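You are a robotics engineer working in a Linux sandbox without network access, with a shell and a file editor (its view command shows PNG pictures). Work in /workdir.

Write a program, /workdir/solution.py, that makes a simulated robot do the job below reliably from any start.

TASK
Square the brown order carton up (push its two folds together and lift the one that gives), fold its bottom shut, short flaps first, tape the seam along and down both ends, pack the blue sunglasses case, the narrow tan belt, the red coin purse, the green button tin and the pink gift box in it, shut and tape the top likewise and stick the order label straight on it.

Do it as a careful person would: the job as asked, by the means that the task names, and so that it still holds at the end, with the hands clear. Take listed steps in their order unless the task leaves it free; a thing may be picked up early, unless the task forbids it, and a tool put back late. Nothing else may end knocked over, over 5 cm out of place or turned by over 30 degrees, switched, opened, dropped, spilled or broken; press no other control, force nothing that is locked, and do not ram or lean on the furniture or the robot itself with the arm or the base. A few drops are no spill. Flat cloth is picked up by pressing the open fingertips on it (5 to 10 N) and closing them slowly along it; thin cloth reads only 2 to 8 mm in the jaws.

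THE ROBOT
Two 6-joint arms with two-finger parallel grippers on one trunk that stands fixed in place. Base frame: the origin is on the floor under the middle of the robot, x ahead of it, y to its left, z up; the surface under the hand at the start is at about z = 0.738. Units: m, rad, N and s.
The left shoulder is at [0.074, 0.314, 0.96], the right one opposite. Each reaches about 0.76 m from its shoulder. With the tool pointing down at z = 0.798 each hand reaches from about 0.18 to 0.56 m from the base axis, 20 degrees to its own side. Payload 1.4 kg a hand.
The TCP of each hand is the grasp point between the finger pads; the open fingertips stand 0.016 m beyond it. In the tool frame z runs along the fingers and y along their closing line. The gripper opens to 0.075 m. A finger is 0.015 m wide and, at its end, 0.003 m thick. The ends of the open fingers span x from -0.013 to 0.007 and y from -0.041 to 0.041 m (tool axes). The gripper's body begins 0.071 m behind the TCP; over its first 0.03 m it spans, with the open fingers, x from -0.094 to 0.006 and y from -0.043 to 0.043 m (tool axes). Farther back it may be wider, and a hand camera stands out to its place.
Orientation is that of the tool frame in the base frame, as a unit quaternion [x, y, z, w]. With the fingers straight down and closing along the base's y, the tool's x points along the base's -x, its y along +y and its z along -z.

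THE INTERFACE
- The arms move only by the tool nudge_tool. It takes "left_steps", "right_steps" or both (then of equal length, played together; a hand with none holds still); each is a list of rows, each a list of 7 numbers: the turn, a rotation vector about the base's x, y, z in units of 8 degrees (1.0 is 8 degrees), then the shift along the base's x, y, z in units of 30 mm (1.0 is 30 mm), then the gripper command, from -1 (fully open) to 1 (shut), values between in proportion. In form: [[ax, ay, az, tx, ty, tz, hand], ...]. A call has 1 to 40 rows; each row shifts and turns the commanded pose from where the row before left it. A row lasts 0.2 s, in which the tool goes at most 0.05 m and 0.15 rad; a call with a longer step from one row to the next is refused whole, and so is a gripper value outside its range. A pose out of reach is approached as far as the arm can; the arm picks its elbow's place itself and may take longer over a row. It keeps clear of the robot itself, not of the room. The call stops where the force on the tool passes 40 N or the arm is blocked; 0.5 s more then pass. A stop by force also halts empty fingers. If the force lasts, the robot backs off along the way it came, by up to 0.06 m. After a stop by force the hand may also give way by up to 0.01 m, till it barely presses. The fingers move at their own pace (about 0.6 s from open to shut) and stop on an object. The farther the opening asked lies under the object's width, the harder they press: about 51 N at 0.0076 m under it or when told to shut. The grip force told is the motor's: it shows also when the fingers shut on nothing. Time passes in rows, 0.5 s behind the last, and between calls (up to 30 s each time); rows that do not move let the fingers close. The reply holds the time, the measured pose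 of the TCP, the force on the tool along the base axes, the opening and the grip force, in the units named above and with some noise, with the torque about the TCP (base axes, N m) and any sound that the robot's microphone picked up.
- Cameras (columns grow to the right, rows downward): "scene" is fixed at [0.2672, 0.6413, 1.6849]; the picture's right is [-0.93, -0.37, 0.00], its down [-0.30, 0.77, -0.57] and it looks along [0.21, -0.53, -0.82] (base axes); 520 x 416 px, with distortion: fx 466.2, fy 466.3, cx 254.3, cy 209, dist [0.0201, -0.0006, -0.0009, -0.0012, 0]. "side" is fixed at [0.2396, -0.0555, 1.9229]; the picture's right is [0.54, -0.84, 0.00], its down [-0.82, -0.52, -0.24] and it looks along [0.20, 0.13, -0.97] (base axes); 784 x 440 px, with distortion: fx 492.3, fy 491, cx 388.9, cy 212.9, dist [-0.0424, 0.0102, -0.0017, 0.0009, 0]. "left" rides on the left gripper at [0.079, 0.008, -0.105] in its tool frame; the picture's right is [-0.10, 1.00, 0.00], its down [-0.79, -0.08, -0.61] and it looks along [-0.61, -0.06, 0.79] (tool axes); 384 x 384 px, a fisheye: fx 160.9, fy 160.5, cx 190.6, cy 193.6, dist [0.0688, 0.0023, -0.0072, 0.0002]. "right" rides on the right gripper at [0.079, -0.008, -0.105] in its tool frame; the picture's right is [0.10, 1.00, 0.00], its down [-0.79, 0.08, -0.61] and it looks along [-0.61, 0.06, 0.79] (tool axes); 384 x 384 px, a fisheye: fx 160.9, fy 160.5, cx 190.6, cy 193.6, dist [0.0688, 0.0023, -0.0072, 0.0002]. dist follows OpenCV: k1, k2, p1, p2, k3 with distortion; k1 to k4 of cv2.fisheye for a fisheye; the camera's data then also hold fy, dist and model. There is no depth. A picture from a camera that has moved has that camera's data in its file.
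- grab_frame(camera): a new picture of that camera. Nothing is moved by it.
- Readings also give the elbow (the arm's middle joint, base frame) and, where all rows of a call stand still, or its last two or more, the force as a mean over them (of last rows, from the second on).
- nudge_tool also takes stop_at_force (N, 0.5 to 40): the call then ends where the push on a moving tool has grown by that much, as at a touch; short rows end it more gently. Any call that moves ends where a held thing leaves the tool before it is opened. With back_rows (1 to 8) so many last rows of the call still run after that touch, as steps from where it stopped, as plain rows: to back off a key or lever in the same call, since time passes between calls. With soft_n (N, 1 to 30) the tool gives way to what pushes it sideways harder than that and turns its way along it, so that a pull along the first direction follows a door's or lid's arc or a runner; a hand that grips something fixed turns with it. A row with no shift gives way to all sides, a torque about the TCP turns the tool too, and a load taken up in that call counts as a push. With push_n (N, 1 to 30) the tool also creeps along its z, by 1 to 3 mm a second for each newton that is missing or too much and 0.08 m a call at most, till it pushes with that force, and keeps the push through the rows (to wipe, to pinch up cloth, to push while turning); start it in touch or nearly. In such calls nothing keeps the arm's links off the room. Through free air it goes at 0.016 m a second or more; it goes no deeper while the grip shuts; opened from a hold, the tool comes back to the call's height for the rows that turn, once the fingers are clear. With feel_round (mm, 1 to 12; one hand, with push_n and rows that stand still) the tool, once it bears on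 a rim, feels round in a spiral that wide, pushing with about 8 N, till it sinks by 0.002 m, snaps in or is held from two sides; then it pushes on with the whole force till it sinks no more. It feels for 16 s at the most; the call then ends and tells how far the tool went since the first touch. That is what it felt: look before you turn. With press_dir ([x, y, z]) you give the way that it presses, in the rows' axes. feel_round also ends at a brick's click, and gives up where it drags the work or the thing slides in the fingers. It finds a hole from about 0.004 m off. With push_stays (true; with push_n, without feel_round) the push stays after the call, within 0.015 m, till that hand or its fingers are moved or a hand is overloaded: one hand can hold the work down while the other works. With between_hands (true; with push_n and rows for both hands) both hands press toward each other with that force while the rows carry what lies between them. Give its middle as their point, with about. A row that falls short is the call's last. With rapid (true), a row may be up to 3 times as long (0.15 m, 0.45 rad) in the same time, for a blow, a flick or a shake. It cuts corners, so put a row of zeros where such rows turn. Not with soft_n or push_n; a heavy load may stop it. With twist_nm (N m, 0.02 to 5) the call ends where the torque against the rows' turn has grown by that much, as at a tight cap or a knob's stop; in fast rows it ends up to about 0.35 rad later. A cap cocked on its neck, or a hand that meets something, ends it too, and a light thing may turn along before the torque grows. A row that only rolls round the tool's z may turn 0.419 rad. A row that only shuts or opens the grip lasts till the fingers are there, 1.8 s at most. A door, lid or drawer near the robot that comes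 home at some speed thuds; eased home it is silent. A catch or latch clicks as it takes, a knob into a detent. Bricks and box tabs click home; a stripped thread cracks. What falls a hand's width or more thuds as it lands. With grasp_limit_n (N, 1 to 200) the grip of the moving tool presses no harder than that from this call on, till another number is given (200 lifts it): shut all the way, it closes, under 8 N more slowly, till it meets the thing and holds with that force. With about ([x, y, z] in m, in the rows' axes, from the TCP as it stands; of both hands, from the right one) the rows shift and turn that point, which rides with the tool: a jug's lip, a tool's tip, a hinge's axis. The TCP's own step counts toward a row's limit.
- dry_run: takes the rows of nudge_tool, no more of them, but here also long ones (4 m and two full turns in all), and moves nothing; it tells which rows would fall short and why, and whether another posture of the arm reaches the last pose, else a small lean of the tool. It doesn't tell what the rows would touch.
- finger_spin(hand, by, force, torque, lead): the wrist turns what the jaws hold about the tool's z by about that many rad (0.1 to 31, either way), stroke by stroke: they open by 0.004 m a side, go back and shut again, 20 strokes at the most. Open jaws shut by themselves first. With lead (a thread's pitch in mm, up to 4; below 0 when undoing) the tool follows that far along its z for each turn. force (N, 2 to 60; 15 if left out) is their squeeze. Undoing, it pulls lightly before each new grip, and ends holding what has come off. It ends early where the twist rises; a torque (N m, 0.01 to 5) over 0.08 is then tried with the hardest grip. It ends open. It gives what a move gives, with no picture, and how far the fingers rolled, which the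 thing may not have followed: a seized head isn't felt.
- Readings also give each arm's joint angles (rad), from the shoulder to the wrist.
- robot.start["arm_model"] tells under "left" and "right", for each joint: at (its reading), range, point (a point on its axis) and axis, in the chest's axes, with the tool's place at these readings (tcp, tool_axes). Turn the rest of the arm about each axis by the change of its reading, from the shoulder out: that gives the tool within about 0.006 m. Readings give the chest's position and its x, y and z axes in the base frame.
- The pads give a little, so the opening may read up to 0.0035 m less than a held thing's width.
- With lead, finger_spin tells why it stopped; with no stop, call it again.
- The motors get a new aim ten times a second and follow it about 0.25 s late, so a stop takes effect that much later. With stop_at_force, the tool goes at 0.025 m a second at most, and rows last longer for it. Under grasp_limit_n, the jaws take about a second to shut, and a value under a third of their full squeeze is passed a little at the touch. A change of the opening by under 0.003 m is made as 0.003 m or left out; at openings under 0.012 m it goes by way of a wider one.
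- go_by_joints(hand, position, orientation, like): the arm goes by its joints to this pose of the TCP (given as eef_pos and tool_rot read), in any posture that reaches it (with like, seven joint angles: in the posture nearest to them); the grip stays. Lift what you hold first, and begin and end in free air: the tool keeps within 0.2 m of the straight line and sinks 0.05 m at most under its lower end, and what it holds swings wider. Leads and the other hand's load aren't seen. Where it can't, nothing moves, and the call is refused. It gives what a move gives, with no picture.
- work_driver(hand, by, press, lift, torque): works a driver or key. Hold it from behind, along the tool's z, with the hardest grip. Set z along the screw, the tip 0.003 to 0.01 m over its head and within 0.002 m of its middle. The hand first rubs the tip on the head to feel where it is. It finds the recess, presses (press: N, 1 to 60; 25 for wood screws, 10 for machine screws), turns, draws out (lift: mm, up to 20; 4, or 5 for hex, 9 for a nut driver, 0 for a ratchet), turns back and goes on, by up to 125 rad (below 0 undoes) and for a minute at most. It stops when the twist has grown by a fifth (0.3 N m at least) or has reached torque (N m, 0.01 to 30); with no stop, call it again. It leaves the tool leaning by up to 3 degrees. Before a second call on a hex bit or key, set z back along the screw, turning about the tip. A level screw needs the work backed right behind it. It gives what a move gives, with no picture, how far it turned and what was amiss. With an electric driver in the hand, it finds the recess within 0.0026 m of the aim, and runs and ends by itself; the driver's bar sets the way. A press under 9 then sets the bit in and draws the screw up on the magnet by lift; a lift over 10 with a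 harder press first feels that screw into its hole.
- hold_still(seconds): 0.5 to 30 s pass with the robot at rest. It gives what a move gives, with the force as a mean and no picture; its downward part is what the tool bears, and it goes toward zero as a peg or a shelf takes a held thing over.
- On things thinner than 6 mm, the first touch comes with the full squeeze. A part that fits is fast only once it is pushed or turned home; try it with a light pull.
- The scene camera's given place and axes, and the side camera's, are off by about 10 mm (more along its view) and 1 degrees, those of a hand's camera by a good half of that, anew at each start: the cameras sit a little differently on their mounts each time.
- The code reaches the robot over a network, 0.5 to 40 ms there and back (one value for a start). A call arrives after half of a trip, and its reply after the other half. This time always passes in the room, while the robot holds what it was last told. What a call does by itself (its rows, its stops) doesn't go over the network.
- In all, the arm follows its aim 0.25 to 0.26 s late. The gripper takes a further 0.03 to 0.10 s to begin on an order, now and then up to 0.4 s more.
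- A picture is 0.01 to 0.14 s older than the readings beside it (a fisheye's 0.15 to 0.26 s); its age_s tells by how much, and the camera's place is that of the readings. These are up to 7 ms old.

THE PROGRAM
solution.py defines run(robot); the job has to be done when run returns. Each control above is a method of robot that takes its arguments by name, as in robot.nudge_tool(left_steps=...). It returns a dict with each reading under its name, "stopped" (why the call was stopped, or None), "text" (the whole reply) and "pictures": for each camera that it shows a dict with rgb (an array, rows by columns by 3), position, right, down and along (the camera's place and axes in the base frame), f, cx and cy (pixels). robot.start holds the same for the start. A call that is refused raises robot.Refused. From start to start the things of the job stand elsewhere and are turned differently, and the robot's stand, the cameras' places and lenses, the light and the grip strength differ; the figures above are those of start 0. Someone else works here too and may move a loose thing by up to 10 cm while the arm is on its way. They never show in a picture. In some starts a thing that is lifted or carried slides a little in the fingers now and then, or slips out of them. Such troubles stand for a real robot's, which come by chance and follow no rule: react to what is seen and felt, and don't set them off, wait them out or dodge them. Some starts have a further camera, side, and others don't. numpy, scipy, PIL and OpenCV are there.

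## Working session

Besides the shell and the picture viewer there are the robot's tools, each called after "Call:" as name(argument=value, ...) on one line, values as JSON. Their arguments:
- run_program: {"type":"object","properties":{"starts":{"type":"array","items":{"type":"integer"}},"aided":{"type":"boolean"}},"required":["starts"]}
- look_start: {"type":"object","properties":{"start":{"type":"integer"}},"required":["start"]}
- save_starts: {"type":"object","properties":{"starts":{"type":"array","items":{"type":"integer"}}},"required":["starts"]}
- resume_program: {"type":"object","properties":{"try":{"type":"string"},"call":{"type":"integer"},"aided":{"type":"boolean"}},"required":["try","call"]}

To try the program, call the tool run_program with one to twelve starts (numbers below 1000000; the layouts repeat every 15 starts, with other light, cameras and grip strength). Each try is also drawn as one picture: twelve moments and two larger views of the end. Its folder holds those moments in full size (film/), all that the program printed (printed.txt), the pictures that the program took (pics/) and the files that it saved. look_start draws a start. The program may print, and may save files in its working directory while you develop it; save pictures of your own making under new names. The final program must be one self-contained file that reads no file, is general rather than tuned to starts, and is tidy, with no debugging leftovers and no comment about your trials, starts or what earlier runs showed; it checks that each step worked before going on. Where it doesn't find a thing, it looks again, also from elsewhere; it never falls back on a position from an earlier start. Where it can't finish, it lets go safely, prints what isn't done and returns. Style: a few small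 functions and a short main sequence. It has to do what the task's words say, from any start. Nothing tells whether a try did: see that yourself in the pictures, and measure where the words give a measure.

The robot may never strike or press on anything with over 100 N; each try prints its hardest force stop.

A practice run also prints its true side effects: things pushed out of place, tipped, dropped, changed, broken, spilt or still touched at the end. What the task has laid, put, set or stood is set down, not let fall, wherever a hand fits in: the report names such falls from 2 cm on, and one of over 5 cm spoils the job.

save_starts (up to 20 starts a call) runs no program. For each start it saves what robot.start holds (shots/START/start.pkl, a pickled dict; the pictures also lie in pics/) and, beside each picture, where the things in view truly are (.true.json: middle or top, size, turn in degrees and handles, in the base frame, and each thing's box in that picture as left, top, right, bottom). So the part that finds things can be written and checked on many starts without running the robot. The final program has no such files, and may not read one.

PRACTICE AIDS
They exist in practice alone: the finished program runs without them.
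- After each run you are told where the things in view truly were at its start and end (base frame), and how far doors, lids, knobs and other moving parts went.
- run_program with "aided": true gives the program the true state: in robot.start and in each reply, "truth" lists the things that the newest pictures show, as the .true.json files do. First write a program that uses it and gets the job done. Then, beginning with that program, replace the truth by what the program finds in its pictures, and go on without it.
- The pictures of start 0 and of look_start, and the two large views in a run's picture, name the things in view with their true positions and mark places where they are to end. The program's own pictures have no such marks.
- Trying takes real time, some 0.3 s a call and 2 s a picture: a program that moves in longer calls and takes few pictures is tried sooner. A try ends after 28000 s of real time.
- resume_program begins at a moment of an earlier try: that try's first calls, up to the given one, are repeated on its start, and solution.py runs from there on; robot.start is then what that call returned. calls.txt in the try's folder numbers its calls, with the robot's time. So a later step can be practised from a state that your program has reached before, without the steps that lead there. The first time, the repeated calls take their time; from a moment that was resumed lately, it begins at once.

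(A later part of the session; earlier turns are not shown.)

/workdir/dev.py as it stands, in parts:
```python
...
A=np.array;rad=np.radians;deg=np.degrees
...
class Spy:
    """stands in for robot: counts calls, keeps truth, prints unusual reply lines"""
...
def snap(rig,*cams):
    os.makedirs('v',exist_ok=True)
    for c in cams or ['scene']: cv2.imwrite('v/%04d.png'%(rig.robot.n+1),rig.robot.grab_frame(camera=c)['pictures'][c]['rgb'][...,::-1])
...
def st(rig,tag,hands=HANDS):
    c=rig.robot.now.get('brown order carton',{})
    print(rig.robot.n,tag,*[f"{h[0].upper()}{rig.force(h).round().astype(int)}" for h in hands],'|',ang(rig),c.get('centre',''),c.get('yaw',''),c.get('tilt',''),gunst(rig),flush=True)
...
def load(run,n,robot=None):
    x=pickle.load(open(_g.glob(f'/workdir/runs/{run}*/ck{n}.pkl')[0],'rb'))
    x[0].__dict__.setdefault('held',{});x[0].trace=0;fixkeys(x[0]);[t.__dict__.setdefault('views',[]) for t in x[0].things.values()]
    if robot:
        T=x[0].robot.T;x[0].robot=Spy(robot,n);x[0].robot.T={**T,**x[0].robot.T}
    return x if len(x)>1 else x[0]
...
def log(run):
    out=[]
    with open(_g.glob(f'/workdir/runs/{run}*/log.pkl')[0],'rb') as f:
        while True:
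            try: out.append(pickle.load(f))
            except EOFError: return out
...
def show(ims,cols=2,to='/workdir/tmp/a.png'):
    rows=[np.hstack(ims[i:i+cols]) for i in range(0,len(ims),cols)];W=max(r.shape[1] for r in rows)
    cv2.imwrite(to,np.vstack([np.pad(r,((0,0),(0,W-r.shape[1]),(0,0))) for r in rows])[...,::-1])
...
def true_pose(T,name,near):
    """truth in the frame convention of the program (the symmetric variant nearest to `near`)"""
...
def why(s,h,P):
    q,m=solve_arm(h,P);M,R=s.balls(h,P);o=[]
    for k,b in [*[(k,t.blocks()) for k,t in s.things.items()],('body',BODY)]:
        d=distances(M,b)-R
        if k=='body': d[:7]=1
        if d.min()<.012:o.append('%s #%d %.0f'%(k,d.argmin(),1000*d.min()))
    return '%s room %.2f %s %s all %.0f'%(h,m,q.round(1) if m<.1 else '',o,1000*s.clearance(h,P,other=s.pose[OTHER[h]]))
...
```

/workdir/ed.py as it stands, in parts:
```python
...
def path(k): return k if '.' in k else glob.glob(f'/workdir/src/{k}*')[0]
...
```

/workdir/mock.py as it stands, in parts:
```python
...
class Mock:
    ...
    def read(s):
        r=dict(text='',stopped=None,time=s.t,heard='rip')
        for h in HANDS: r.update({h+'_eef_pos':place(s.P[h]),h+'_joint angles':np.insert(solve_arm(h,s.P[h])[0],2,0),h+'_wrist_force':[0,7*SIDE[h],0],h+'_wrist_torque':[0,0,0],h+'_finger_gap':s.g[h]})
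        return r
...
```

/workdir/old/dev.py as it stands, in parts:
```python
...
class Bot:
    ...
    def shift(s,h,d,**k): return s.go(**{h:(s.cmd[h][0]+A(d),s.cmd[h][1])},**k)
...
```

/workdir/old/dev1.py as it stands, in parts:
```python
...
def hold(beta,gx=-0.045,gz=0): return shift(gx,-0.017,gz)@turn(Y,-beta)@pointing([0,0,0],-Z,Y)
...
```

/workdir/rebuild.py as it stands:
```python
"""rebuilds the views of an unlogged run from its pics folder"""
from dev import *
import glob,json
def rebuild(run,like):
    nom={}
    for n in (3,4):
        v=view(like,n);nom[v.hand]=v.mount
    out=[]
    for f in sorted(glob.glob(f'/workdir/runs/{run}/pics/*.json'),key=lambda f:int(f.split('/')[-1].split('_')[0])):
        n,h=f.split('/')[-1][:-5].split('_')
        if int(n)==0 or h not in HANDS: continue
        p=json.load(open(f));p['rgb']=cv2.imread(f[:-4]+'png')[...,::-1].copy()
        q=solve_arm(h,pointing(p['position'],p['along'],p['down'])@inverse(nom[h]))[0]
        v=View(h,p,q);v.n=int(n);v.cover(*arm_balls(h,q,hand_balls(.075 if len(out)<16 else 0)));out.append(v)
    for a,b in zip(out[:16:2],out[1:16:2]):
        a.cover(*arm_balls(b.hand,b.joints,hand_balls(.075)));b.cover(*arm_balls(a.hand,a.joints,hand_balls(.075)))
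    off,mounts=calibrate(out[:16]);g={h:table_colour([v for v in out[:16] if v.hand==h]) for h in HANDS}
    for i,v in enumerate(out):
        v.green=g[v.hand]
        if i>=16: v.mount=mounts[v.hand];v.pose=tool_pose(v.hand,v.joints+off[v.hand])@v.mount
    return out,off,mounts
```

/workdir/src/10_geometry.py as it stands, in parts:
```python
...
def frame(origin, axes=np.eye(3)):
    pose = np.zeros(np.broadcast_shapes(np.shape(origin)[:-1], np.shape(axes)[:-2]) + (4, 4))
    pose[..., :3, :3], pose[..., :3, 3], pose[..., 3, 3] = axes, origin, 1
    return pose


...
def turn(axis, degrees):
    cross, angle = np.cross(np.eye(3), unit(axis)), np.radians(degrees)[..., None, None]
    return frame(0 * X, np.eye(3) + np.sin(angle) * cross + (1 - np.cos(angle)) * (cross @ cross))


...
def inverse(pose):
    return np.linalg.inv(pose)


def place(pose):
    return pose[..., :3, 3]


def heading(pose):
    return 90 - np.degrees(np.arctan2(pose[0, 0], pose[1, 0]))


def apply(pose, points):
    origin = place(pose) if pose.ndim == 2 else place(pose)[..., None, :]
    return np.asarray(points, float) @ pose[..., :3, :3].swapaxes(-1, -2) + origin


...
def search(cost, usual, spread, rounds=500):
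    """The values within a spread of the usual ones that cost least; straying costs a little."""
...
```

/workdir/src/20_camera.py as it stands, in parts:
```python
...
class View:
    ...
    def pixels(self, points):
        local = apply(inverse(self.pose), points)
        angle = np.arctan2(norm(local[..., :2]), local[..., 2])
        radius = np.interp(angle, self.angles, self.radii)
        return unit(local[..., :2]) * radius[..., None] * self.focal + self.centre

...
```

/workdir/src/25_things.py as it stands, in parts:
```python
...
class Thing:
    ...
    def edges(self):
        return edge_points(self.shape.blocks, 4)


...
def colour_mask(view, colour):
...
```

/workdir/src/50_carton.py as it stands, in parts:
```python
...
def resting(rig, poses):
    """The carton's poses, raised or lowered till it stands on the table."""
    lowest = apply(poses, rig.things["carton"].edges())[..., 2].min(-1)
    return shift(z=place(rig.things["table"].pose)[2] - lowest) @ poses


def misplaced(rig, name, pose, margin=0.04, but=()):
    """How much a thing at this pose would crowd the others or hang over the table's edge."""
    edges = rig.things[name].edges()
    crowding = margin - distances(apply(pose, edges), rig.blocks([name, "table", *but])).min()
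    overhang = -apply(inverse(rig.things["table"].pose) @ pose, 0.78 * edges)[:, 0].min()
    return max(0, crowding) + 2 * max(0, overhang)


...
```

View /workdir/tmp/a.png

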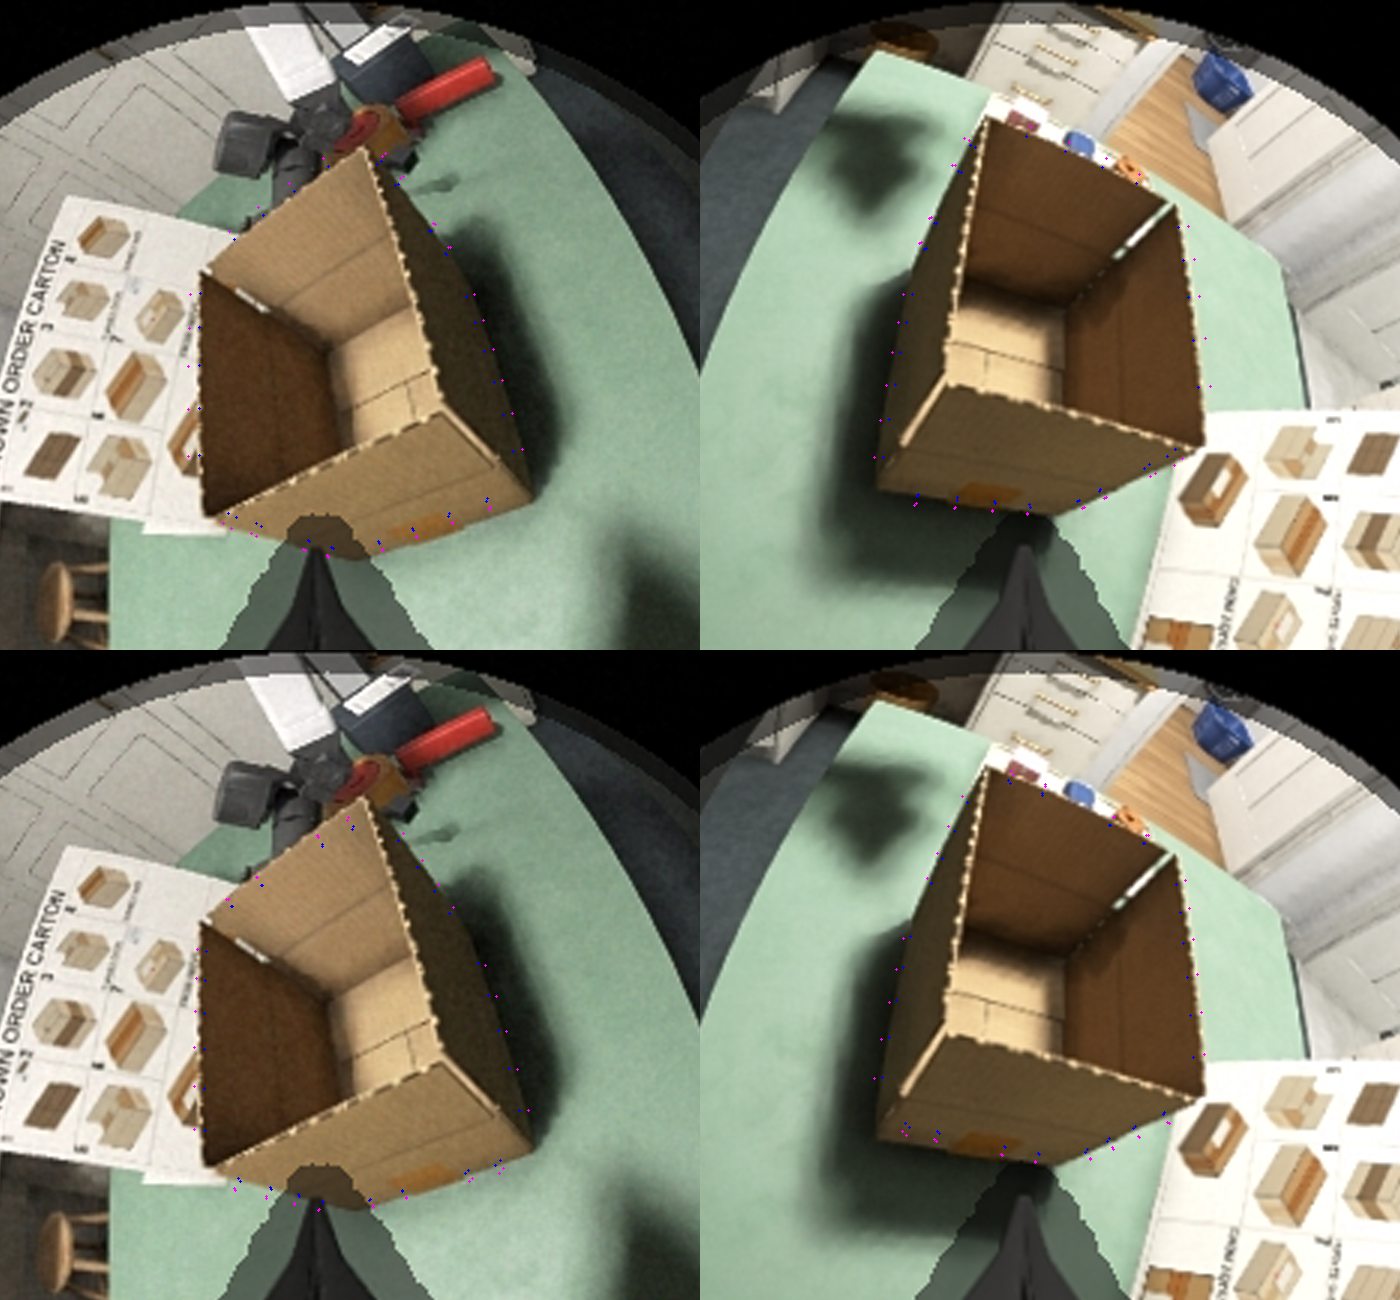

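```bash
cd /workdir && grep -E "gauge|see .* carton" runs/097_start84/out.txt | cut -c1-110 | head -24; ./py - <<'E'
from rebuild import *
V=pickle.load(open('tmp/V84.pkl','rb'));ims=[]
for i in (80,81,72,73):
    v=V[i];m=colour_mask(v,'card');im=v.rgb.copy();im[m>0]=im[m>0]//2+A([120,0,120],np.uint8);ims.append(cv2.resize(im[:230,80:320],None,fx=2,fy=2,interpolation=0));print(v.green)
    b=np.dstack([np.interp(v.rgb[..., c], [0, v.green[c], 255], [0, TABLE_GREEN[c], 1]) for c in range(3)]).astype(np.float32);h=cv2.cvtColor(cv2.blur(b,(3,3)),cv2.COLOR_RGB2HSV)
    if i==81: print([(v.rgb[y,x],h[y,x]) for x,y in((145,130),(150,100),(170,150),(200,160),(135,120))])
show(ims,4)
E
```

```text
  gauge [-10  -4   0] [0.  0.  0.5] [ 4. -4. -4. -0. -1. -0.]
  see 38 carton 0.92  [0.412 0.016] 33 skew -1 moved 1 err [0 1 0] [0.  0.  0.3]
  see 50 carton 0.92  [0.441 0.01 ] -6 skew -1 moved 10 err [1 0 0] [ 0.   0.  -0.8]
  see 62 carton 0.92  [0.439 0.023] 4 skew -0 moved 4 err [1 1 0] [0.  0.  0.2]
  see 90 carton 0.34 NO [0.439 0.023] 4 skew -0 moved 0 err [  1   8 -89] [ 64.4  73.1 -67.2]
  see 96 carton 0.65  [0.436 0.017] 92 skew 8 moved 3 err [-2  2 -1] [-1.  -0.   0.2]
  see 115 carton 0.34 NO [0.436 0.017] 92 skew 8 moved 0 err [  4   2 -49] [-1.5 90.   2.3]
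  see 121 carton 0.66  [0.433 0.02 ] 90 skew 0 moved 4 
  see 134 carton 0.80  [0.43  0.019] 90 skew -3 moved 3 err [-2  2 -1] [ 0.  -0.   0.5]
  see 140 carton 0.72  [0.432 0.02 ] 90 skew -2 moved 2 err [ 0  2 -1] [ 0.  -0.   0.9]
  see 151 carton 0.71  [0.439 0.023] 163 skew 2 moved 3 err [-1  5 -1] [0.  0.  3.3]
  see 162 carton 0.67  [0.442 0.021] 157 skew 1 moved 2 err [ 1  6 -1] [0.  0.  1.7]
  see 196 carton 0.67  [0.441 0.018] 157 skew 2 moved 4 err [ 1  3 -1] [0.  0.  0.9]
  see 202 carton 0.66  [0.442 0.018] 157 skew 2 moved 1 err [ 2  4 -1] [0.  0.  0.5]
  [0.64]  [0.63]  see 246 carton 0.64  [0.442 0.018] 157 skew 2 moved 0 err [ 2  4 -1] [0.  0.  0.8]
  see 306 carton 0.83  [0.441 0.017] 158 skew 2 moved 1 err [ 1  4 -1] [0.  0.  1.5]
  see 317 carton 0.78  [0.439 0.01 ] 90 skew -2 moved 10 
  see 330 carton 0.76  [0.437 0.017] 91 skew 1 moved 7 
  see 341 carton 0.82  [0.442 0.025] 160 skew 2 moved 5 err [ 0  4 -1] [0.  0.  1.8]
  [0.65]  [0.66]  see 374 carton 0.75  [0.442 0.024] 160 skew 3 moved 1 err [ 1  3 -1] [0.  0.  1.8]
  see 434 carton 0.80  [0.446 0.018] 160 skew 2 moved 7 err [ 0  2 -1] [0.  0.  2.1]
  see 445 carton 0.77  [0.44  0.009] 90 skew -1 moved 11 err [ 1 -3 -1] [0.  0.  0.7]
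  see 457 carton 0.75  [0.44  0.016] 89 skew -6 moved 6 
  see 476 carton 0.61  [0.387 0.004] 88 skew 1 moved 54 err [-47   7  47] [ 3. 90. -1.]
[158. 183. 159.]
[158. 184. 158.]
[(array([28, 27, 17], dtype=uint8), array([57.211,  0.349,  0.121], dtype=float32)), (array([28, 30, 20], dtype=uint8), array([76.475,  0.295,  0.128], dtype=float32)), (array([92, 72, 45], dtype=uint8), array([38.005,  0.496,  0.336], dtype=float32)), (array([96, 76, 48], dtype=uint8), array([38.187,  0.492,  0.348], dtype=float32)), (array([55, 65, 53], dtype=uint8), array([118.712,   0.18 ,   0.256], dtype=float32))]
[158. 183. 159.]
[158. 184. 158.]
```

View /workdir/tmp/a.png

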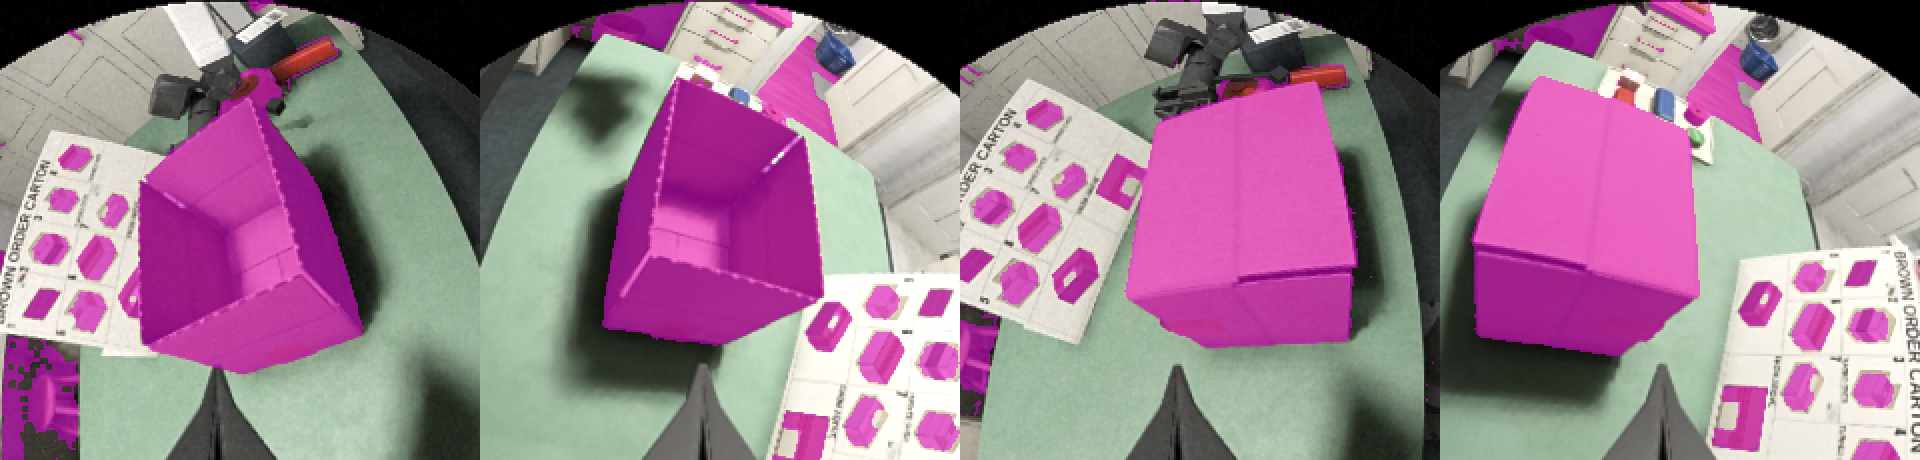

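```bash
cd /workdir && cat > tmp/roll.py <<'E'
from dev import *
import glob,re
for d in sorted(sum([glob.glob(f'runs/{r}_start*') for r in sys.argv[1:]],[])):
    run=d[5:];txt=open(d+'/out.txt').read();L=log(run);R=load(run,32)
    ends=[int(n) for n in re.findall(r'(\d+) DONE tip_over',txt)+re.findall(r'TROUBLE (\d+) the carton has not rolled',txt)]
    for n in sorted(ends)[1:]:
        T={};o=[];C0=None
        for e in L:
            T.update(e['truth'])
            if e['n']<n-22 or e['n']>n: continue
            sq=(e['r']['left_wrist_force'][1]-e['r']['right_wrist_force'][1])/2
            C=R.gauge@true_pose(T,'carton',np.eye(4))
            w=A(T['back wall']['axis']);a=deg(np.arctan2(w[0],w[2]))
            if C0 is None: C0=C;a0=a
            if sq>3.5 and not o: o.append('grip %s'%(1000*(place(e['felt'][LEFT]@FINGERTIP)+place(e['felt'][RIGHT]@FINGERTIP)-2*place(C))/2)[::2].round())
            if o and e['n']<n-4: o.append('%d(%d)'%((a-a0+180)%360-180,sq))
        print(run,n,*o)
E
./py tmp/roll.py 093 097
```

```text
093_start67 331 grip [-9. 28.] 0(7) 0(5) 0(6) 0(4) 0(3) 0(7) 0(5) 0(8) 0(8) 0(9) 0(9) 0(0) 90(0)
093_start67 356 grip [-24.  57.] 0(8) 0(6) 0(4) 0(6) 0(4) 0(7) 0(7) 0(7) 0(8) 0(8) 0(0) 90(0)
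093_start68 330 grip [-12.  26.] 0(7) 0(5) 0(6) 0(5) 0(5) 0(4) 0(8) 0(8) 0(9) 0(6) 0(0) 90(0)
093_start68 355 grip [-38.  50.] 0(8) 0(6) 0(5) 0(4) 0(6) 0(6) 0(6) 0(9) 0(8) 0(9) 0(0) 0(0)
093_start70 330 grip [-14.  26.] 0(9) 0(5) 0(5) 0(6) 0(5) 0(5) 0(7) 0(9) 0(7) 0(10) 0(0) 90(0)
093_start70 356 grip [-33.  67.] 0(9) 0(5) 0(6) 0(5) 0(4) 0(5) 0(6) 0(10) 0(8) 0(8) 0(8) 0(0) 0(0)
093_start71 330 grip [-3. 26.] 0(9) 0(5) 0(5) 0(5) 0(5) 0(5) 0(8) 0(9) 0(8) 0(9) 0(0) 90(0)
093_start71 355 grip [-31.  44.] 0(9) 0(4) 0(5) 0(5) 0(5) 0(6) 0(7) 0(9) 0(10) 0(8) 0(0) 90(0)
093_start72 321 grip [-18.  27.] 0(6) 0(4) 0(4) 0(5) 0(4) 0(6) 0(6) 0(7) 0(9) 0(9) 0(6) 0(0) 90(0)
093_start72 347 grip [-37.  59.] 0(6) 0(4) 0(3) 0(6) 0(5) 0(5) 0(5) 0(7) 0(8) 0(8) 0(9) 0(0) 90(0)
093_start73 320 grip [-15.  25.] 0(7) 0(4) 0(5) 0(5) 0(5) 0(4) 0(6) 0(8) 0(8) 0(10) 0(8) 0(0) 90(0)
093_start73 347 grip [-29.  58.] 0(7) 0(4) 0(4) 0(5) 0(6) 0(4) 0(6) 0(6) 0(8) 0(7) 0(9) 0(10) 0(0) 90(0)
093_start74 318 grip [-7. 25.] 0(7) 0(4) 0(5) 0(6) 0(4) 0(6) 0(10) 0(8) 0(8) 0(6) 0(0) 90(0)
093_start74 343 grip [-33.  52.] 0(8) 0(5) 0(6) 0(5) 0(5) 0(6) 0(6) 0(8) 0(8) 0(8) 0(-1) 90(0)
093_start76 330 grip [-8. 25.] 0(5) 0(4) 0(4) 0(6) 0(5) 0(5) 0(8) 0(8) 0(9) 0(10) 0(0) 90(0)
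093_start76 356 grip [-14.  38.] 0(7) 0(3) 0(5) 0(4) 0(5) 0(5) 0(6) 0(8) 0(7) 0(7) 0(10) 0(0) 90(0)
093_start78 321 grip [-16.  25.] 0(5) 0(2) 0(5) 0(4) 0(6) 0(4) 0(5) 0(5) 0(8) 0(9) 0(9) 0(10) 0(0) 90(0)
093_start78 348 grip [-34.  41.] 0(4) 0(3) 0(5) 0(5) 0(4) 0(4) 0(5) 0(7) 0(8) 0(8) 0(8) 0(9) 0(0) 90(0)
093_start79 318 grip [-13.  27.] 0(8) 0(5) 0(5) 0(6) 0(5) 0(5) 0(7) 0(9) 0(8) 0(8) 0(0) 90(0)
093_start79 343 grip [-24.  58.] 0(9) 0(4) 0(5) 0(6) 0(6) 0(6) 0(8) 0(8) 0(9) 0(7) 0(-1) 90(0)
093_start81 481 grip [-15.  26.] 0(4) 0(3) 0(4) 0(4) 0(5) 0(6) 0(5) 0(5) 0(6) 0(10) 0(8) 0(9) 0(0) 90(0)
093_start81 508 grip [-41.  50.] 0(5) 0(2) 0(5) 0(4) 0(3) 0(7) 0(5) 0(7) 0(7) 0(9) 0(9) 0(10) 0(-1) 90(0)
097_start84 476 grip [-4. 25.] 0(8) 0(5) 0(6) 0(6) 0(5) 0(5) 0(9) 69(8) 84(9) 90(8) 90(0) 90(0)
097_start84 501 grip [-33.  50.] 0(8) 4(5) 5(6) 19(6) 33(5) 46(7) 52(7) 52(8) 84(8) 90(9) 90(0) 90(0)
097_start88 326 grip [-15.  27.] 0(8) 0(5) 0(5) 0(6) 0(4) 0(6) 0(5) 0(7) 0(8) 0(8) 0(9) 0(-1) 90(0)
097_start88 352 grip [-30.  59.] 0(6) 0(5) 0(5) 0(3) 0(6) 0(6) 0(5) 0(8) 0(9) 0(9) 0(8) 0(0) 0(0)
```

```bash
cd /workdir && cat > tmp/cue.py <<'E'
from dev import *
import glob,re
def stats(V,C,top):
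    x,y=np.meshgrid(np.linspace(-.09,.09,19),np.linspace(-.055,.055,12));F=frame([*C[:2],top+.18])@turn(Z,C[2]);o=[]
    for v in V:
        c=cv2.remap(cv2.blur(v.rgb,(3,3)),v.pixels(apply(F,np.dstack([x,y,0*x]))).astype(np.float32),None,1)+1.
        o.append(np.log(c/v.green))
    o=A(o);b=o[...,0]
    return 'med %.2f mad %.2f diff %.2f rng %.2f'%(np.median(b),np.median(abs(b-np.median(b))),np.median(abs(b[0]-b[1])),np.ptp(np.percentile(o[...,2],[10,90])))
for d in sorted(sum([glob.glob(f'runs/{r}_start*') for r in sys.argv[1:]],[])):
    run=d[5:];txt=open(d+'/out.txt').read();o=[]
    for n in [int(n) for n in re.findall(r'(\d+) DONE tip_over',txt)][1:]:
        R=load(run,n);c=R.things['carton'];E=apply(c.pose,c.edges());m=(E.min(0)+E.max(0))/2
        o.append(stats(c.views,[*m[:2],heading(c.pose)],place(R.things['table'].pose)[2]))
    if o: print(run,' | '.join(o))
E
./py tmp/cue.py 091 092 093 097
```

```text
091_start55 med 0.30 mad 0.01 diff 0.01 rng 0.08 | med -0.54 mad 0.31 diff 0.60 rng 1.42
091_start58 med 0.22 mad 0.03 diff 0.08 rng 0.15 | med -0.63 mad 0.30 diff 0.66 rng 1.67
091_start59 med 0.36 mad 0.15 diff 0.30 rng 0.38 | med -0.54 mad 0.26 diff 0.52 rng 1.31
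091_start60 med 0.33 mad 0.12 diff 0.24 rng 0.31 | med -0.55 mad 0.35 diff 0.48 rng 1.43
091_start61 med 0.36 mad 0.10 diff 0.20 rng 0.28 | med -0.50 mad 0.29 diff 0.46 rng 1.28
091_start62 med 0.31 mad 0.11 diff 0.21 rng 0.31 | med -0.63 mad 0.29 diff 0.62 rng 1.58
091_start64 med 0.29 mad 0.02 diff 0.02 rng 0.16 | med -0.74 mad 0.26 diff 0.66 rng 1.54
091_start65 med 0.27 mad 0.03 diff 0.07 rng 0.13 | med -0.60 mad 0.27 diff 0.54 rng 1.41
093_start67 med 0.19 mad 0.05 diff 0.10 rng 0.29 | med -0.47 mad 0.29 diff 0.60 rng 1.55
093_start68 med 0.28 mad 0.08 diff 0.16 rng 0.25 | med -0.61 mad 0.33 diff 0.54 rng 1.55
093_start70 med 0.24 mad 0.04 diff 0.08 rng 0.17 | med -0.42 mad 0.25 diff 0.47 rng 1.28
093_start71 med 0.28 mad 0.09 diff 0.17 rng 0.22 | med -0.66 mad 0.30 diff 0.58 rng 1.67
093_start72 med 0.25 mad 0.13 diff 0.27 rng 0.36 | med -0.47 mad 0.29 diff 0.48 rng 1.37
093_start73 med 0.24 mad 0.05 diff 0.09 rng 0.17 | med -0.40 mad 0.28 diff 0.39 rng 1.22
093_start74 med 0.28 mad 0.06 diff 0.10 rng 0.13 | med -0.58 mad 0.22 diff 0.57 rng 1.46
093_start76 med 0.25 mad 0.14 diff 0.27 rng 0.33 | med -0.67 mad 0.27 diff 0.55 rng 1.53
093_start78 med 0.22 mad 0.11 diff 0.21 rng 0.37 | med -0.45 mad 0.26 diff 0.49 rng 1.33
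093_start79 med 0.26 mad 0.02 diff 0.04 rng 0.09 | med -0.57 mad 0.29 diff 0.48 rng 1.41
093_start81 med 0.34 mad 0.06 diff 0.11 rng 0.19 | med -0.48 mad 0.32 diff 0.51 rng 1.37
097_start84 med 0.44 mad 0.09 diff 0.18 rng 0.30 | med -0.59 mad 0.27 diff 0.56 rng 1.43
097_start88 med 0.35 mad 0.04 diff 0.09 rng 0.14 | med -0.65 mad 0.31 diff 0.63 rng 1.58
```

```bash
cd /workdir && cat > tmp/r2.py <<'E'
from dev import *
import glob,re
for run in ('093_start67','093_start70','093_start72','093_start78','097_start84','097_start88'):
    txt=open(f'runs/{run}/out.txt').read()
    n=[int(n) for n in re.findall(r'(\d+) DONE tip_over',txt)][1];rig=load(run,n);hold=shut_on
    start = rig.things["carton"].pose
    own = inverse(frame(place(start)) @ turn(Z, heading(start) - 90)) @ start
    def plan(x, y, yaw, slant, grip_x, grip_z):
        poses = resting(rig, shift(x, y) @ turn(Z, yaw) @ turn(Y, ROLLS[2:-1]) @ own)
        way = [start, *(shift(z=0.018) @ [start, *poses]), shift(z=0.002) @ poses[-1]]
        return poses[-1], way @ inverse(own) @ shift(grip_x,0,grip_z) @ turn(Y, -ROLLS), slant
    def P(hand,axles,slant): return A([*hold(hand, axles, ROLLS, slant),*hold(hand, axles, ROLLS, slant, 0.025)[[0, -1]]])
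    def cost(*values):
        end, axles, slant = plan(*values)
        ease = min(rig.ease(hand, P(hand,axles,slant),["carton"]).min() for hand in HANDS)
        return misplaced(rig, "carton", end, 0.02) + max(0, 0.02 - ease)
    for gz in (.01,.03):
        v=search(cost,(0.44,0,0,20,-.033,gz),(0.05,0.15,12,20,0,0));end,axles,slant=plan(*v);th=rig.things.pop('carton')
        print(run,place(start),v,*['%d:%d %s'%(e.argmin(),1000*e.min(),why(rig,h,P(h,axles,slant)[e.argmin()]).split('all')[0]) for h in HANDS for e in [rig.ease(h,P(h,axles,slant))]]);rig.things['carton']=th
E
./py tmp/r2.py
```

```text
093_start67 [0.433 0.002 0.816] [ 0.44  -0.003 -0.2   40.    -0.033  0.01 ] 10:19 left room 0.36  []  10:1 right room 0.23  ['tape gun #51 1'] 
093_start67 [0.433 0.002 0.816] [ 0.439  0.002 -0.213 40.    -0.033  0.03 ] 10:39 left room 0.35  []  10:8 right room 0.28  ['tape gun #51 8'] 
093_start70 [ 0.432 -0.004  0.821] [ 0.44   0.     0.    20.    -0.033  0.01 ] 10:19 left room 0.40  []  0:-24 right room 0.42  ['tape gun #51 -25'] 
093_start70 [ 0.432 -0.004  0.821] [ 0.44   0.     0.    20.    -0.033  0.03 ] 10:39 left room 0.40  []  0:-4 right room 0.42  ['tape gun #51 -5'] 
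093_start72 [ 0.427 -0.002  0.837] [ 0.44   0.     0.    20.    -0.033  0.01 ] 10:19 left room 0.35  []  0:-24 right room 0.38  ['tape gun #51 -25'] 
093_start72 [ 0.427 -0.002  0.837] [ 0.44   0.     0.    20.    -0.033  0.03 ] 10:26 left room 0.35  []  0:-4 right room 0.39  ['tape gun #51 -5'] 
093_start78 [ 0.432 -0.003  0.82 ] [ 0.439 -0.001  0.121 20.029 -0.033  0.01 ] 10:19 left room 0.37  []  10:19 right room 0.38  [] 
093_start78 [ 0.432 -0.003  0.82 ] [ 0.442 -0.002 -0.026 20.138 -0.033  0.03 ] 11:30 left room 0.33  []  11:39 right room 0.33  [] 
097_start84 [ 0.434 -0.     0.833] [ 0.44   0.01   0.59  36.453 -0.033  0.01 ] 10:19 left room 0.37  []  10:19 right room 0.31  [] 
097_start84 [ 0.434 -0.     0.833] [ 0.444  0.012  1.388 36.297 -0.033  0.03 ] 10:39 left room 0.38  []  10:19 right room 0.31  [] 
097_start88 [0.454 0.006 0.832] [ 0.441 -0.     0.46  40.    -0.033  0.01 ] 10:19 left room 0.48  []  10:13 right room 0.33  [] 
097_start88 [0.454 0.006 0.832] [ 0.44  -0.001 -0.608 40.    -0.033  0.03 ] 10:39 left room 0.48  []  10:19 right room 0.34  [] 
```

```bash
cd /workdir && cat > peek.sh <<'E'
#!/bin/bash
cat > /workdir/solution.py <<F
import sys; sys.path.insert(0,'/workdir')
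from seq import *
def run(robot):
    rig=Rig(Spy(robot))
    with open('out.txt','w',1) as f, contextlib.redirect_stdout(f):
        print(robot.start['text']);pickle.dump(robot.start,open('start.pkl','wb'));snap(rig,'scene','left','right');st(rig,'now');${1:-pass}
F
E
chmod +x peek.sh; ./peek.sh "[(robot.nudge_tool(left_steps=[[0,0,0,0,0,.5,-1]]*2),rig.wait(.5),snap(rig),st(rig,'up')) for _ in range(2)]"
```

```text
(no output)
```

Call:
resume_program(try="096_start88", call=327, aided=true)

```text
start 88: the program ran to its end; ended at 607 s after 9 calls; force stops 0; side effects: ord carton left is still touched; ord gun is still touched; picture: runs/098_start88/film.png
truly, at the start (base frame, m): blue sunglasses case middle [0.587, 0.422, 0.766], turned 101.0 degrees; brown order carton inside top [0.482, 0.123, 0.833], turned -92.0 degrees; narrow tan belt middle [0.514, 0.361, 0.763], turned 98.0 degrees; red coin purse middle [0.667, 0.474, 0.761], turned 103.0 degrees; green button tin middle [0.499, 0.459, 0.76], turned 118.0 degrees; pink gift box middle [0.681, 0.38, 0.764], turned 92.0 degrees; order label middle [0.55, -0.449, 0.82], turned -92.0 degrees; brown order carton back bottom flap middle [0.428, -0.045, 0.757], turned to 0.0 degrees (shut 90.0, open 0.0); brown order carton right bottom flap middle [0.431, -0.08, 0.75], turned to -0.0 degrees (shut 90.0, open 0.0); brown order carton left bottom flap middle [0.438, 0.16, 0.754], turned to 0.0 degrees (shut 90.0, open 0.0); brown order carton front bottom flap middle [0.433, 0.125, 0.747], turned to 0.0 degrees (shut 90.0, open 0.0); brown order carton back wall middle [0.522, -0.048, 0.757], turned to 178.0 degrees (shut 90.0, open 0.0); brown order carton right wall middle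 [0.521, -0.083, 0.75], turned to 2.0 degrees (shut 90.0, open 0.0); cream picking tray middle [0.59, 0.423, 0.751], turned 98.0 degrees; brown order carton left wall middle [0.527, 0.157, 0.754], turned to 2.0 degrees (shut 90.0, open 0.0); brown order carton back top flap middle [0.616, -0.05, 0.757], turned to 0.0 degrees (shut 90.0, open 0.0)
truly, at the end (base frame, m): brown order carton middle [0.262, -0.001, 0.86], turned -38.0 degrees; blue sunglasses case middle [0.587, 0.422, 0.766], turned 101.0 degrees; brown order carton inside top [0.297, 0.069, 0.918], turned -38.0 degrees; narrow tan belt middle [0.514, 0.361, 0.763], turned 98.0 degrees; red coin purse middle [0.667, 0.474, 0.761], turned 103.0 degrees; green button tin middle [0.499, 0.459, 0.76], turned 118.0 degrees; pink gift box middle [0.681, 0.38, 0.764], turned 92.0 degrees; order label middle [0.55, -0.449, 0.82], turned -92.0 degrees; red tape gun middle [0.51, -0.007, 1.045], turned -76.0 degrees; brown order carton right bottom flap middle [0.355, 0.023, 0.939], turned to 91.5 degrees (shut 90.0, open 0.0); brown order carton back bottom flap middle [0.317, 0.106, 0.931], turned to 90.3 degrees (shut 90.0, open 0.0); brown order carton front bottom flap middle [0.27, 0.034, 0.916], turned to 90.3 degrees (shut 90.0, open 0.0); brown order carton right wall middle [0.403, -0.002, 0.907], turned to 90.9 degrees (shut 90.0, open 0.0); brown order carton back wall middle [0.357, 0.141, 0.891], turned to 89.1 degrees (shut 90.0, open 0.0); brown order carton left bottom flap middle [0.236, 0.117, 0.897], turned to 94.0 degrees (shut 90.0, open 0.0); brown order carton right top flap middle [0.43, -0.002, 0.821], turned to 1.3 degrees (shut 90.0, open 0.0)
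truly, parts that move: brown order carton back bottom flap turns from 90 (shut) to 0 (open) degrees: 0 at the start, 0 to 90.3 on the way, 90.3 at the end; brown order carton right bottom flap turns from 90 (shut) to 0 (open) degrees: -0 at the start, -0 to 150.8 on the way, 91.5 at the end; brown order carton left bottom flap turns from 90 (shut) to 0 (open) degrees: 0 at the start, 0 to 154.7 on the way, 94 at the end; brown order carton front bottom flap turns from 90 (shut) to 0 (open) degrees: 0 at the start, 0 to 90.4 on the way, 90.3 at the end; brown order carton back wall turns from 90 (shut) to 0 (open) degrees: 178 at the start, 45 to 178 on the way, 89.1 at the end; brown order carton right wall turns from 90 (shut) to 0 (open) degrees: 2 at the start, 2 to 135 on the way, 90.9 at the end; brown order carton left wall turns from 90 (shut) to 0 (open) degrees: 2 at the start, 2 to 135 on the way, 87.8 at the end; brown order carton back top flap turns from 90 (shut) to 0 (open) degrees: 0 at the start, -0.7 to 2.1 on the way, 0.8 at the end
```

```bash
cd /workdir; cut -c1-200 runs/098_start88/out.txt; ./py - <<'E'
from dev import *
import glob
f=sorted(glob.glob('runs/098_start88/v/*.png'))
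show([cv2.resize(im,(im.shape[1]*600//im.shape[0],600),interpolation=2) for im in [cv2.imread(x)[...,::-1] for x in f[:3]]],3)
E
```

```text
time: 603.1
left_eef_pos: [0.3646, 0.0714, 0.986]
left_tool_rot: [0.184, 0.928, -0.061, 0.32]
left_wrist_force: [-0.4, -0.2, -1.0]
left_wrist_torque: [-0.05, -0.03, -0.01]
left_finger_gap: 0.0751
left_gripper_force: 0.1
left_joint angles: [0.7, 0.003, 0.0, 1.888, 0.613, 1.765, 0.246]
left_elbow: [0.0761, 0.2869, 1.224]
right_eef_pos: [0.4926, 0.0067, 1.0999]
right_tool_rot: [-0.456, 0.678, 0.288, 0.499]
right_wrist_force: [1.5, 1.4, -3.4]
right_wrist_torque: [0.07, -0.01, 0.0]
right_finger_gap: 0.0218
right_gripper_force: 58.6
right_joint angles: [0.457, 0.269, 0.0, 1.489, 0.236, 0.956, -0.323]
right_elbow: [0.141, -0.2601, 1.2141]
left joints allow a turn about the tool's z of: [2.443, -1.745]
chest position: [0.0, -0.0, 0.9601]
chest axes: [[1.0, 0.0, -0.0001], [0.0, 1.0, 0.0], [0.0001, 0.0, 1.0]]
heard: snap
3 now L[ 0  0 -1] R[ 2  1 -3] | bbf=90 fbf=90 lbf=94 rbf=91 [0.262, -0.001, 0.86] -38.0 80 
5 up L[-1  0 -1] R[ 3  1 -3] | bbf=90 fbf=90 lbf=94 rbf=91 [0.262, -0.001, 0.86] -38.0 80 
7 up L[-1  1 -1] R[ 3  0 -3] | bbf=90 fbf=90 lbf=94 rbf=91 [0.262, -0.001, 0.86] -38.0 80 
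```

View /workdir/tmp/a.png

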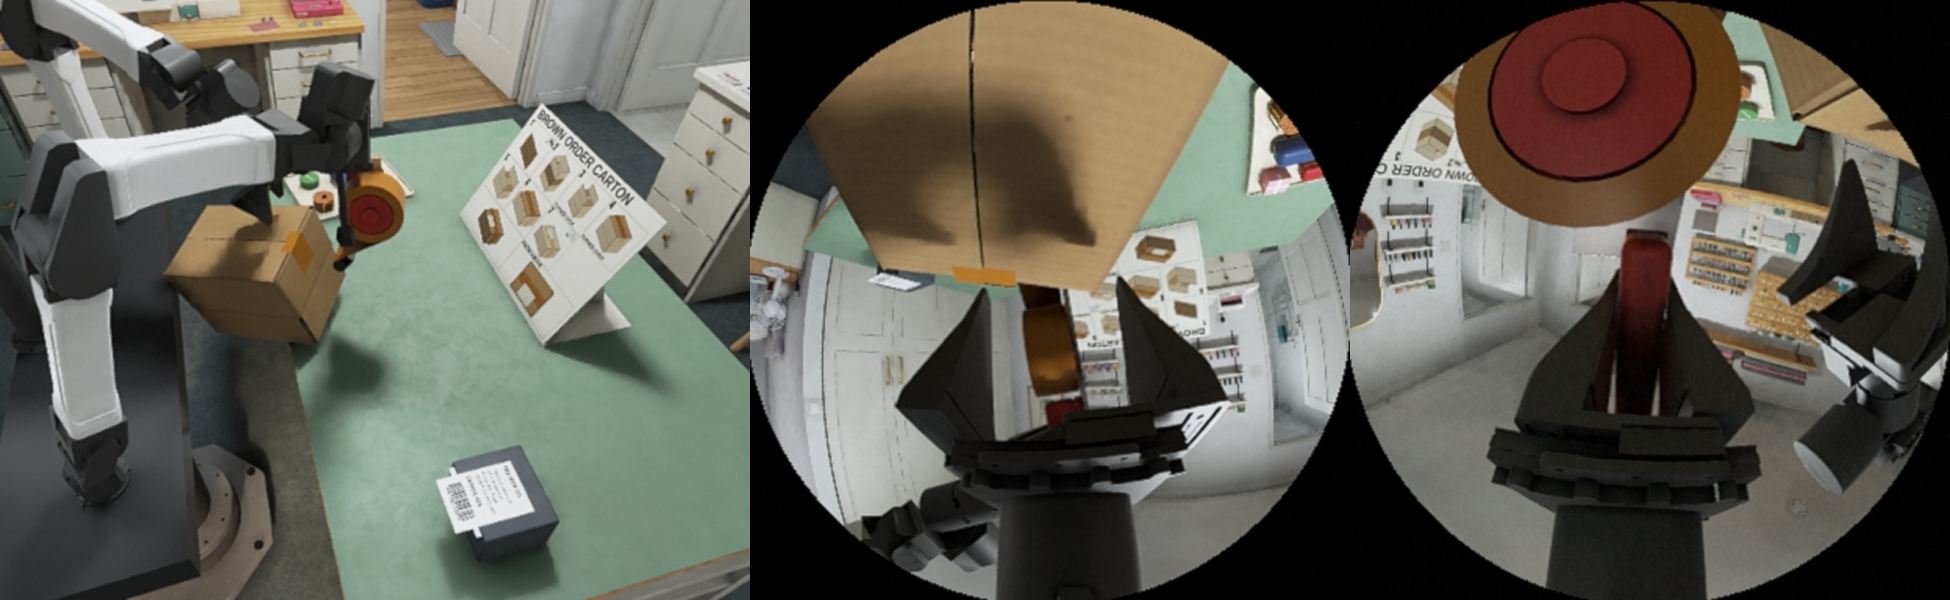

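```bash
cd /workdir && ./py tmp/l.py 097_start88 225 250 g; echo; ./py tmp/l.py 097_start84 248 273 g
```

```text
225 L[59 -1 83] F[1 -1 0] R[-164 9 -14] F[4 3 -7] bbf=53 fbf=53 lbf=94 lw=87 rbf=94 | C [-5 2 0] [0 0 -1]
226 L[67 0 -3] F[1 0 20] R[-164 10 -14] F[4 3 -5] lbf=94 lw=87 rbf=94 | C [-5 3 0] [0 0 -1]
227 L[67 0 -3] F[2 1 20] R[-153 3 -73] F[-4 -2 -3] lbf=94 lw=87 rbf=94 | C [-5 3 0] [0 0 -1]
228 L[66 -1 -3] F[4 0 21] R[-138 1 -71] F[-5 -2 -4] lbf=94 lw=87 rbf=94 | C [-5 3 0] [0 0 -1]
229 L[64 0 -1] F[6 0 21] R[-127 -1 -69] F[-10 0 -4] lbf=94 lw=87 rbf=94 | C [-5 3 0] [0 0 -1]
230 L[64 0 -1] F[7 0 21] R[-126 2 -10] F[-6 2 -7] lbf=94 lw=87 rbf=94 | C [-5 3 0] [0 0 -1]
231 L[66 -1 -3] F[4 1 22] R[-135 5 -2] F[-1 2 -5] lbf=94 lw=87 rbf=94 | C [-5 3 0] [0 0 -1]
232 L[67 0 -5] F[2 1 21] R[-125 5 19] F[-4 -3 -1] lbf=94 lw=87 rbf=94 | C [-5 3 0] [0 0 -1]
233 L[67 0 -5] F[3 -2 21] R[-112 2 18] F[-3 -3 2] lbf=94 lw=87 rbf=94 | C [-5 3 0] [0 0 -1]
234 L[67 0 -5] F[4 0 22] R[-104 3 15] F[1 1 3] lbf=94 lw=87 rbf=94 | C [-5 3 0] [0 0 -1]
235 L[67 0 -5] F[2 -1 21] R[-52 5 15] F[-2 -1 8] lbf=94 lw=87 rbf=94 | C [-5 3 0] [0 0 -1]
236 L[97 0 50] F[-1 0 0] R[-52 5 15] F[-1 -1 6] lbf=94 lw=87 rbf=94 | C [-5 3 0] [0 0 -1]
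237 L[294 -326 172] F[0 2 -2] R[-52 5 15] F[-2 0 7] lbf=94 lw=87 rbf=94 | C [-5 3 0] [0 0 -1]
238 L[294 -326 172] F[0 1 -1] R[7 5 15] F[-1 -1 6] lbf=94 lw=87 rbf=94 | C [-5 3 0] [0 0 -1]
239 L[294 -326 172] F[0 1 -1] R[62 8 14] F[-2 -1 5] lbf=94 lw=87 rbf=94 | C [-5 3 0] [0 0 -1]
240 L[-23 -56 66] F[3 1 -2] R[62 9 14] F[-2 -1 5] lbf=94 lw=87 rbf=94 | C [-5 3 0] [0 0 -1]
241 L[-19 -54 -1] F[1 -1 24] R[62 9 14] F[0 0 6] lbf=94 lw=87 rbf=94 | C [-5 4 0] [0 0 -1]
242 L[-19 -54 -1] F[1 -1 23] R[101 8 14] F[-1 0 5] lbf=94 lw=87 rbf=94 | C [-4 5 0] [0 0 -1]
243 L[-19 -53 -1] F[2 0 23] R[122 1 18] F[0 2 -2] lbf=94 lw=87 rbf=94 | C [-5 5 0] [0 0 -1]
244 L[-19 -53 -1] F[1 -1 23] R[142 2 9] F[0 1 -4] lbf=94 lw=87 rbf=94 | C [-5 5 0] [0 0 -1]
245 L[-19 -53 -1] F[1 -2 22] R[132 4 -5] F[3 0 -3] lbf=94 lw=87 rbf=94 | C [-5 5 0] [0 0 -1]
246 L[-18 -53 -1] F[-3 -1 23] R[125 5 -10] F[10 0 -2] lbf=94 lw=87 rbf=94 | C [-5 5 0] [0 0 -1]
247 L[-18 -53 -1] F[-3 -1 23] R[126 2 -75] F[9 1 -3] lbf=94 lw=87 rbf=94 | C [-5 5 0] [0 0 -1]
248 L[-20 -52 0] F[1 0 22] R[134 1 -78] F[0 0 -4] lbf=94 lw=87 rbf=94 | C [-5 6 0] [0 0 -1]
249 L[-20 -53 0] F[2 -1 22] R[194 2 44] F[0 1 -5] lbf=94 lw=87 rbf=94 | C [-5 6 0] [0 0 -1]
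250 L[-24 -53 67] F[4 1 -2] R[194 2 45] F[1 0 -5] lbf=94 lw=87 rbf=94 | C [-5 6 0] [0 0 -1]

248 L[59 0 82] F[1 -1 -1] R[-168 11 -14] F[4 3 -7] bbf=51 fbf=53 lbf=92 lw=87 rbf=91 | C [0 4 1] [0 0 -1]
249 L[66 1 -5] F[2 -1 20] R[-168 11 -14] F[3 2 -5] lbf=92 lw=87 rbf=91 | C [0 5 1] [0 0 -1]
250 L[66 1 -5] F[2 -1 18] R[-155 6 -72] F[-3 -2 -3] lbf=92 lw=87 rbf=91 | C [0 5 1] [0 0 -1]
251 L[65 1 -5] F[2 -1 20] R[-135 3 -72] F[-5 -2 -3] lbf=92 lw=87 rbf=91 | C [0 5 1] [0 0 -1]
252 L[63 0 -4] F[6 -1 19] R[-125 3 -72] F[-10 1 -3] lbf=92 lw=87 rbf=91 | C [0 5 1] [0 0 -1]
253 L[64 0 -4] F[6 0 20] R[-125 1 -11] F[-5 3 -7] lbf=92 lw=87 rbf=91 | C [0 5 1] [0 0 -1]
254 L[66 1 -5] F[3 -1 20] R[-133 3 -4] F[-1 1 -4] lbf=92 lw=87 rbf=91 | C [0 5 1] [0 0 -1]
255 L[66 1 -5] F[2 0 20] R[-124 3 18] F[-4 -2 -3] lbf=92 lw=87 rbf=91 | C [0 5 1] [0 0 -1]
256 L[66 1 -5] F[2 0 18] R[-107 6 13] F[-2 -1 -1] lbf=92 lw=87 rbf=91 | C [0 5 1] [0 0 -1]
257 L[66 1 -5] F[2 0 20] R[-103 4 10] F[-3 -1 6] lbf=92 lw=87 rbf=91 | C [0 5 1] [0 0 -1]
258 L[66 1 -5] F[1 -1 20] R[-54 3 10] F[-3 0 6] lbf=92 lw=87 rbf=91 | C [0 5 1] [0 0 -1]
259 L[97 0 48] F[0 0 0] R[-54 3 10] F[-2 0 5] lbf=92 lw=87 rbf=91 | C [0 5 1] [0 0 -1]
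260 L[254 -309 109] F[-1 0 0] R[-54 3 10] F[-3 1 4] lbf=92 lw=87 rbf=91 | C [0 5 1] [0 0 -1]
261 L[254 -309 109] F[0 0 0] R[5 3 9] F[-2 -1 4] lbf=92 lw=87 rbf=91 | C [0 5 1] [0 0 -1]
262 L[254 -309 109] F[1 -1 0] R[60 4 8] F[-1 0 3] lbf=92 lw=87 rbf=91 | C [0 5 1] [0 0 -1]
263 L[-22 -49 65] F[3 0 -2] R[60 4 8] F[0 0 4] lbf=92 lw=87 rbf=91 | C [0 5 1] [0 0 -1]
264 L[-18 -51 -5] F[0 0 20] R[60 4 8] F[-1 0 3] lbf=92 lw=87 rbf=91 | C [0 5 1] [0 0 -1]
265 L[-18 -51 -5] F[0 0 19] R[101 6 9] F[-1 1 3] lbf=92 lw=87 rbf=91 | C [0 5 1] [0 0 -1]
266 L[-18 -51 -5] F[0 0 20] R[120 0 12] F[0 -1 -2] lbf=92 lw=87 rbf=91 | C [0 5 1] [0 0 -1]
267 L[-18 -51 -5] F[-1 0 21] R[137 0 9] F[-1 1 -3] lbf=92 lw=87 rbf=91 | C [0 5 1] [0 0 -1]
268 L[-17 -50 -5] F[1 0 18] R[132 -6 2] F[3 0 -1] lbf=92 lw=87 rbf=91 | C [0 5 1] [0 0 -1]
269 L[-15 -48 -5] F[-3 1 18] R[71 38 13] F[0 -1 -4] lbf=92 lw=87 rbf=91 | C [-1 6 1] [0 0 -1]
270 L[-16 -48 -5] F[-2 1 18] R[48 22 4] F[0 0 8] lbf=92 lw=87 rbf=91 | C [-1 6 1] [0 0 -1]
271 L[-18 -50 -5] F[0 1 18] R[87 -24 -2] F[-1 0 9] lbf=92 lw=87 rbf=91 | C [0 5 1] [0 0 -1]
272 L[-18 -50 -5] F[1 1 19] R[193 2 42] F[1 0 -6] lbf=92 lw=87 rbf=91 | C [0 5 1] [0 0 -1]
273 L[-21 -48 67] F[4 0 -2] R[193 2 42] F[0 0 -6] lbf=92 lw=87 rbf=91 | C [0 5 1] [0 0 0]
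```

```bash
cd /workdir && ./peek.sh
```

```text
(no output)
```

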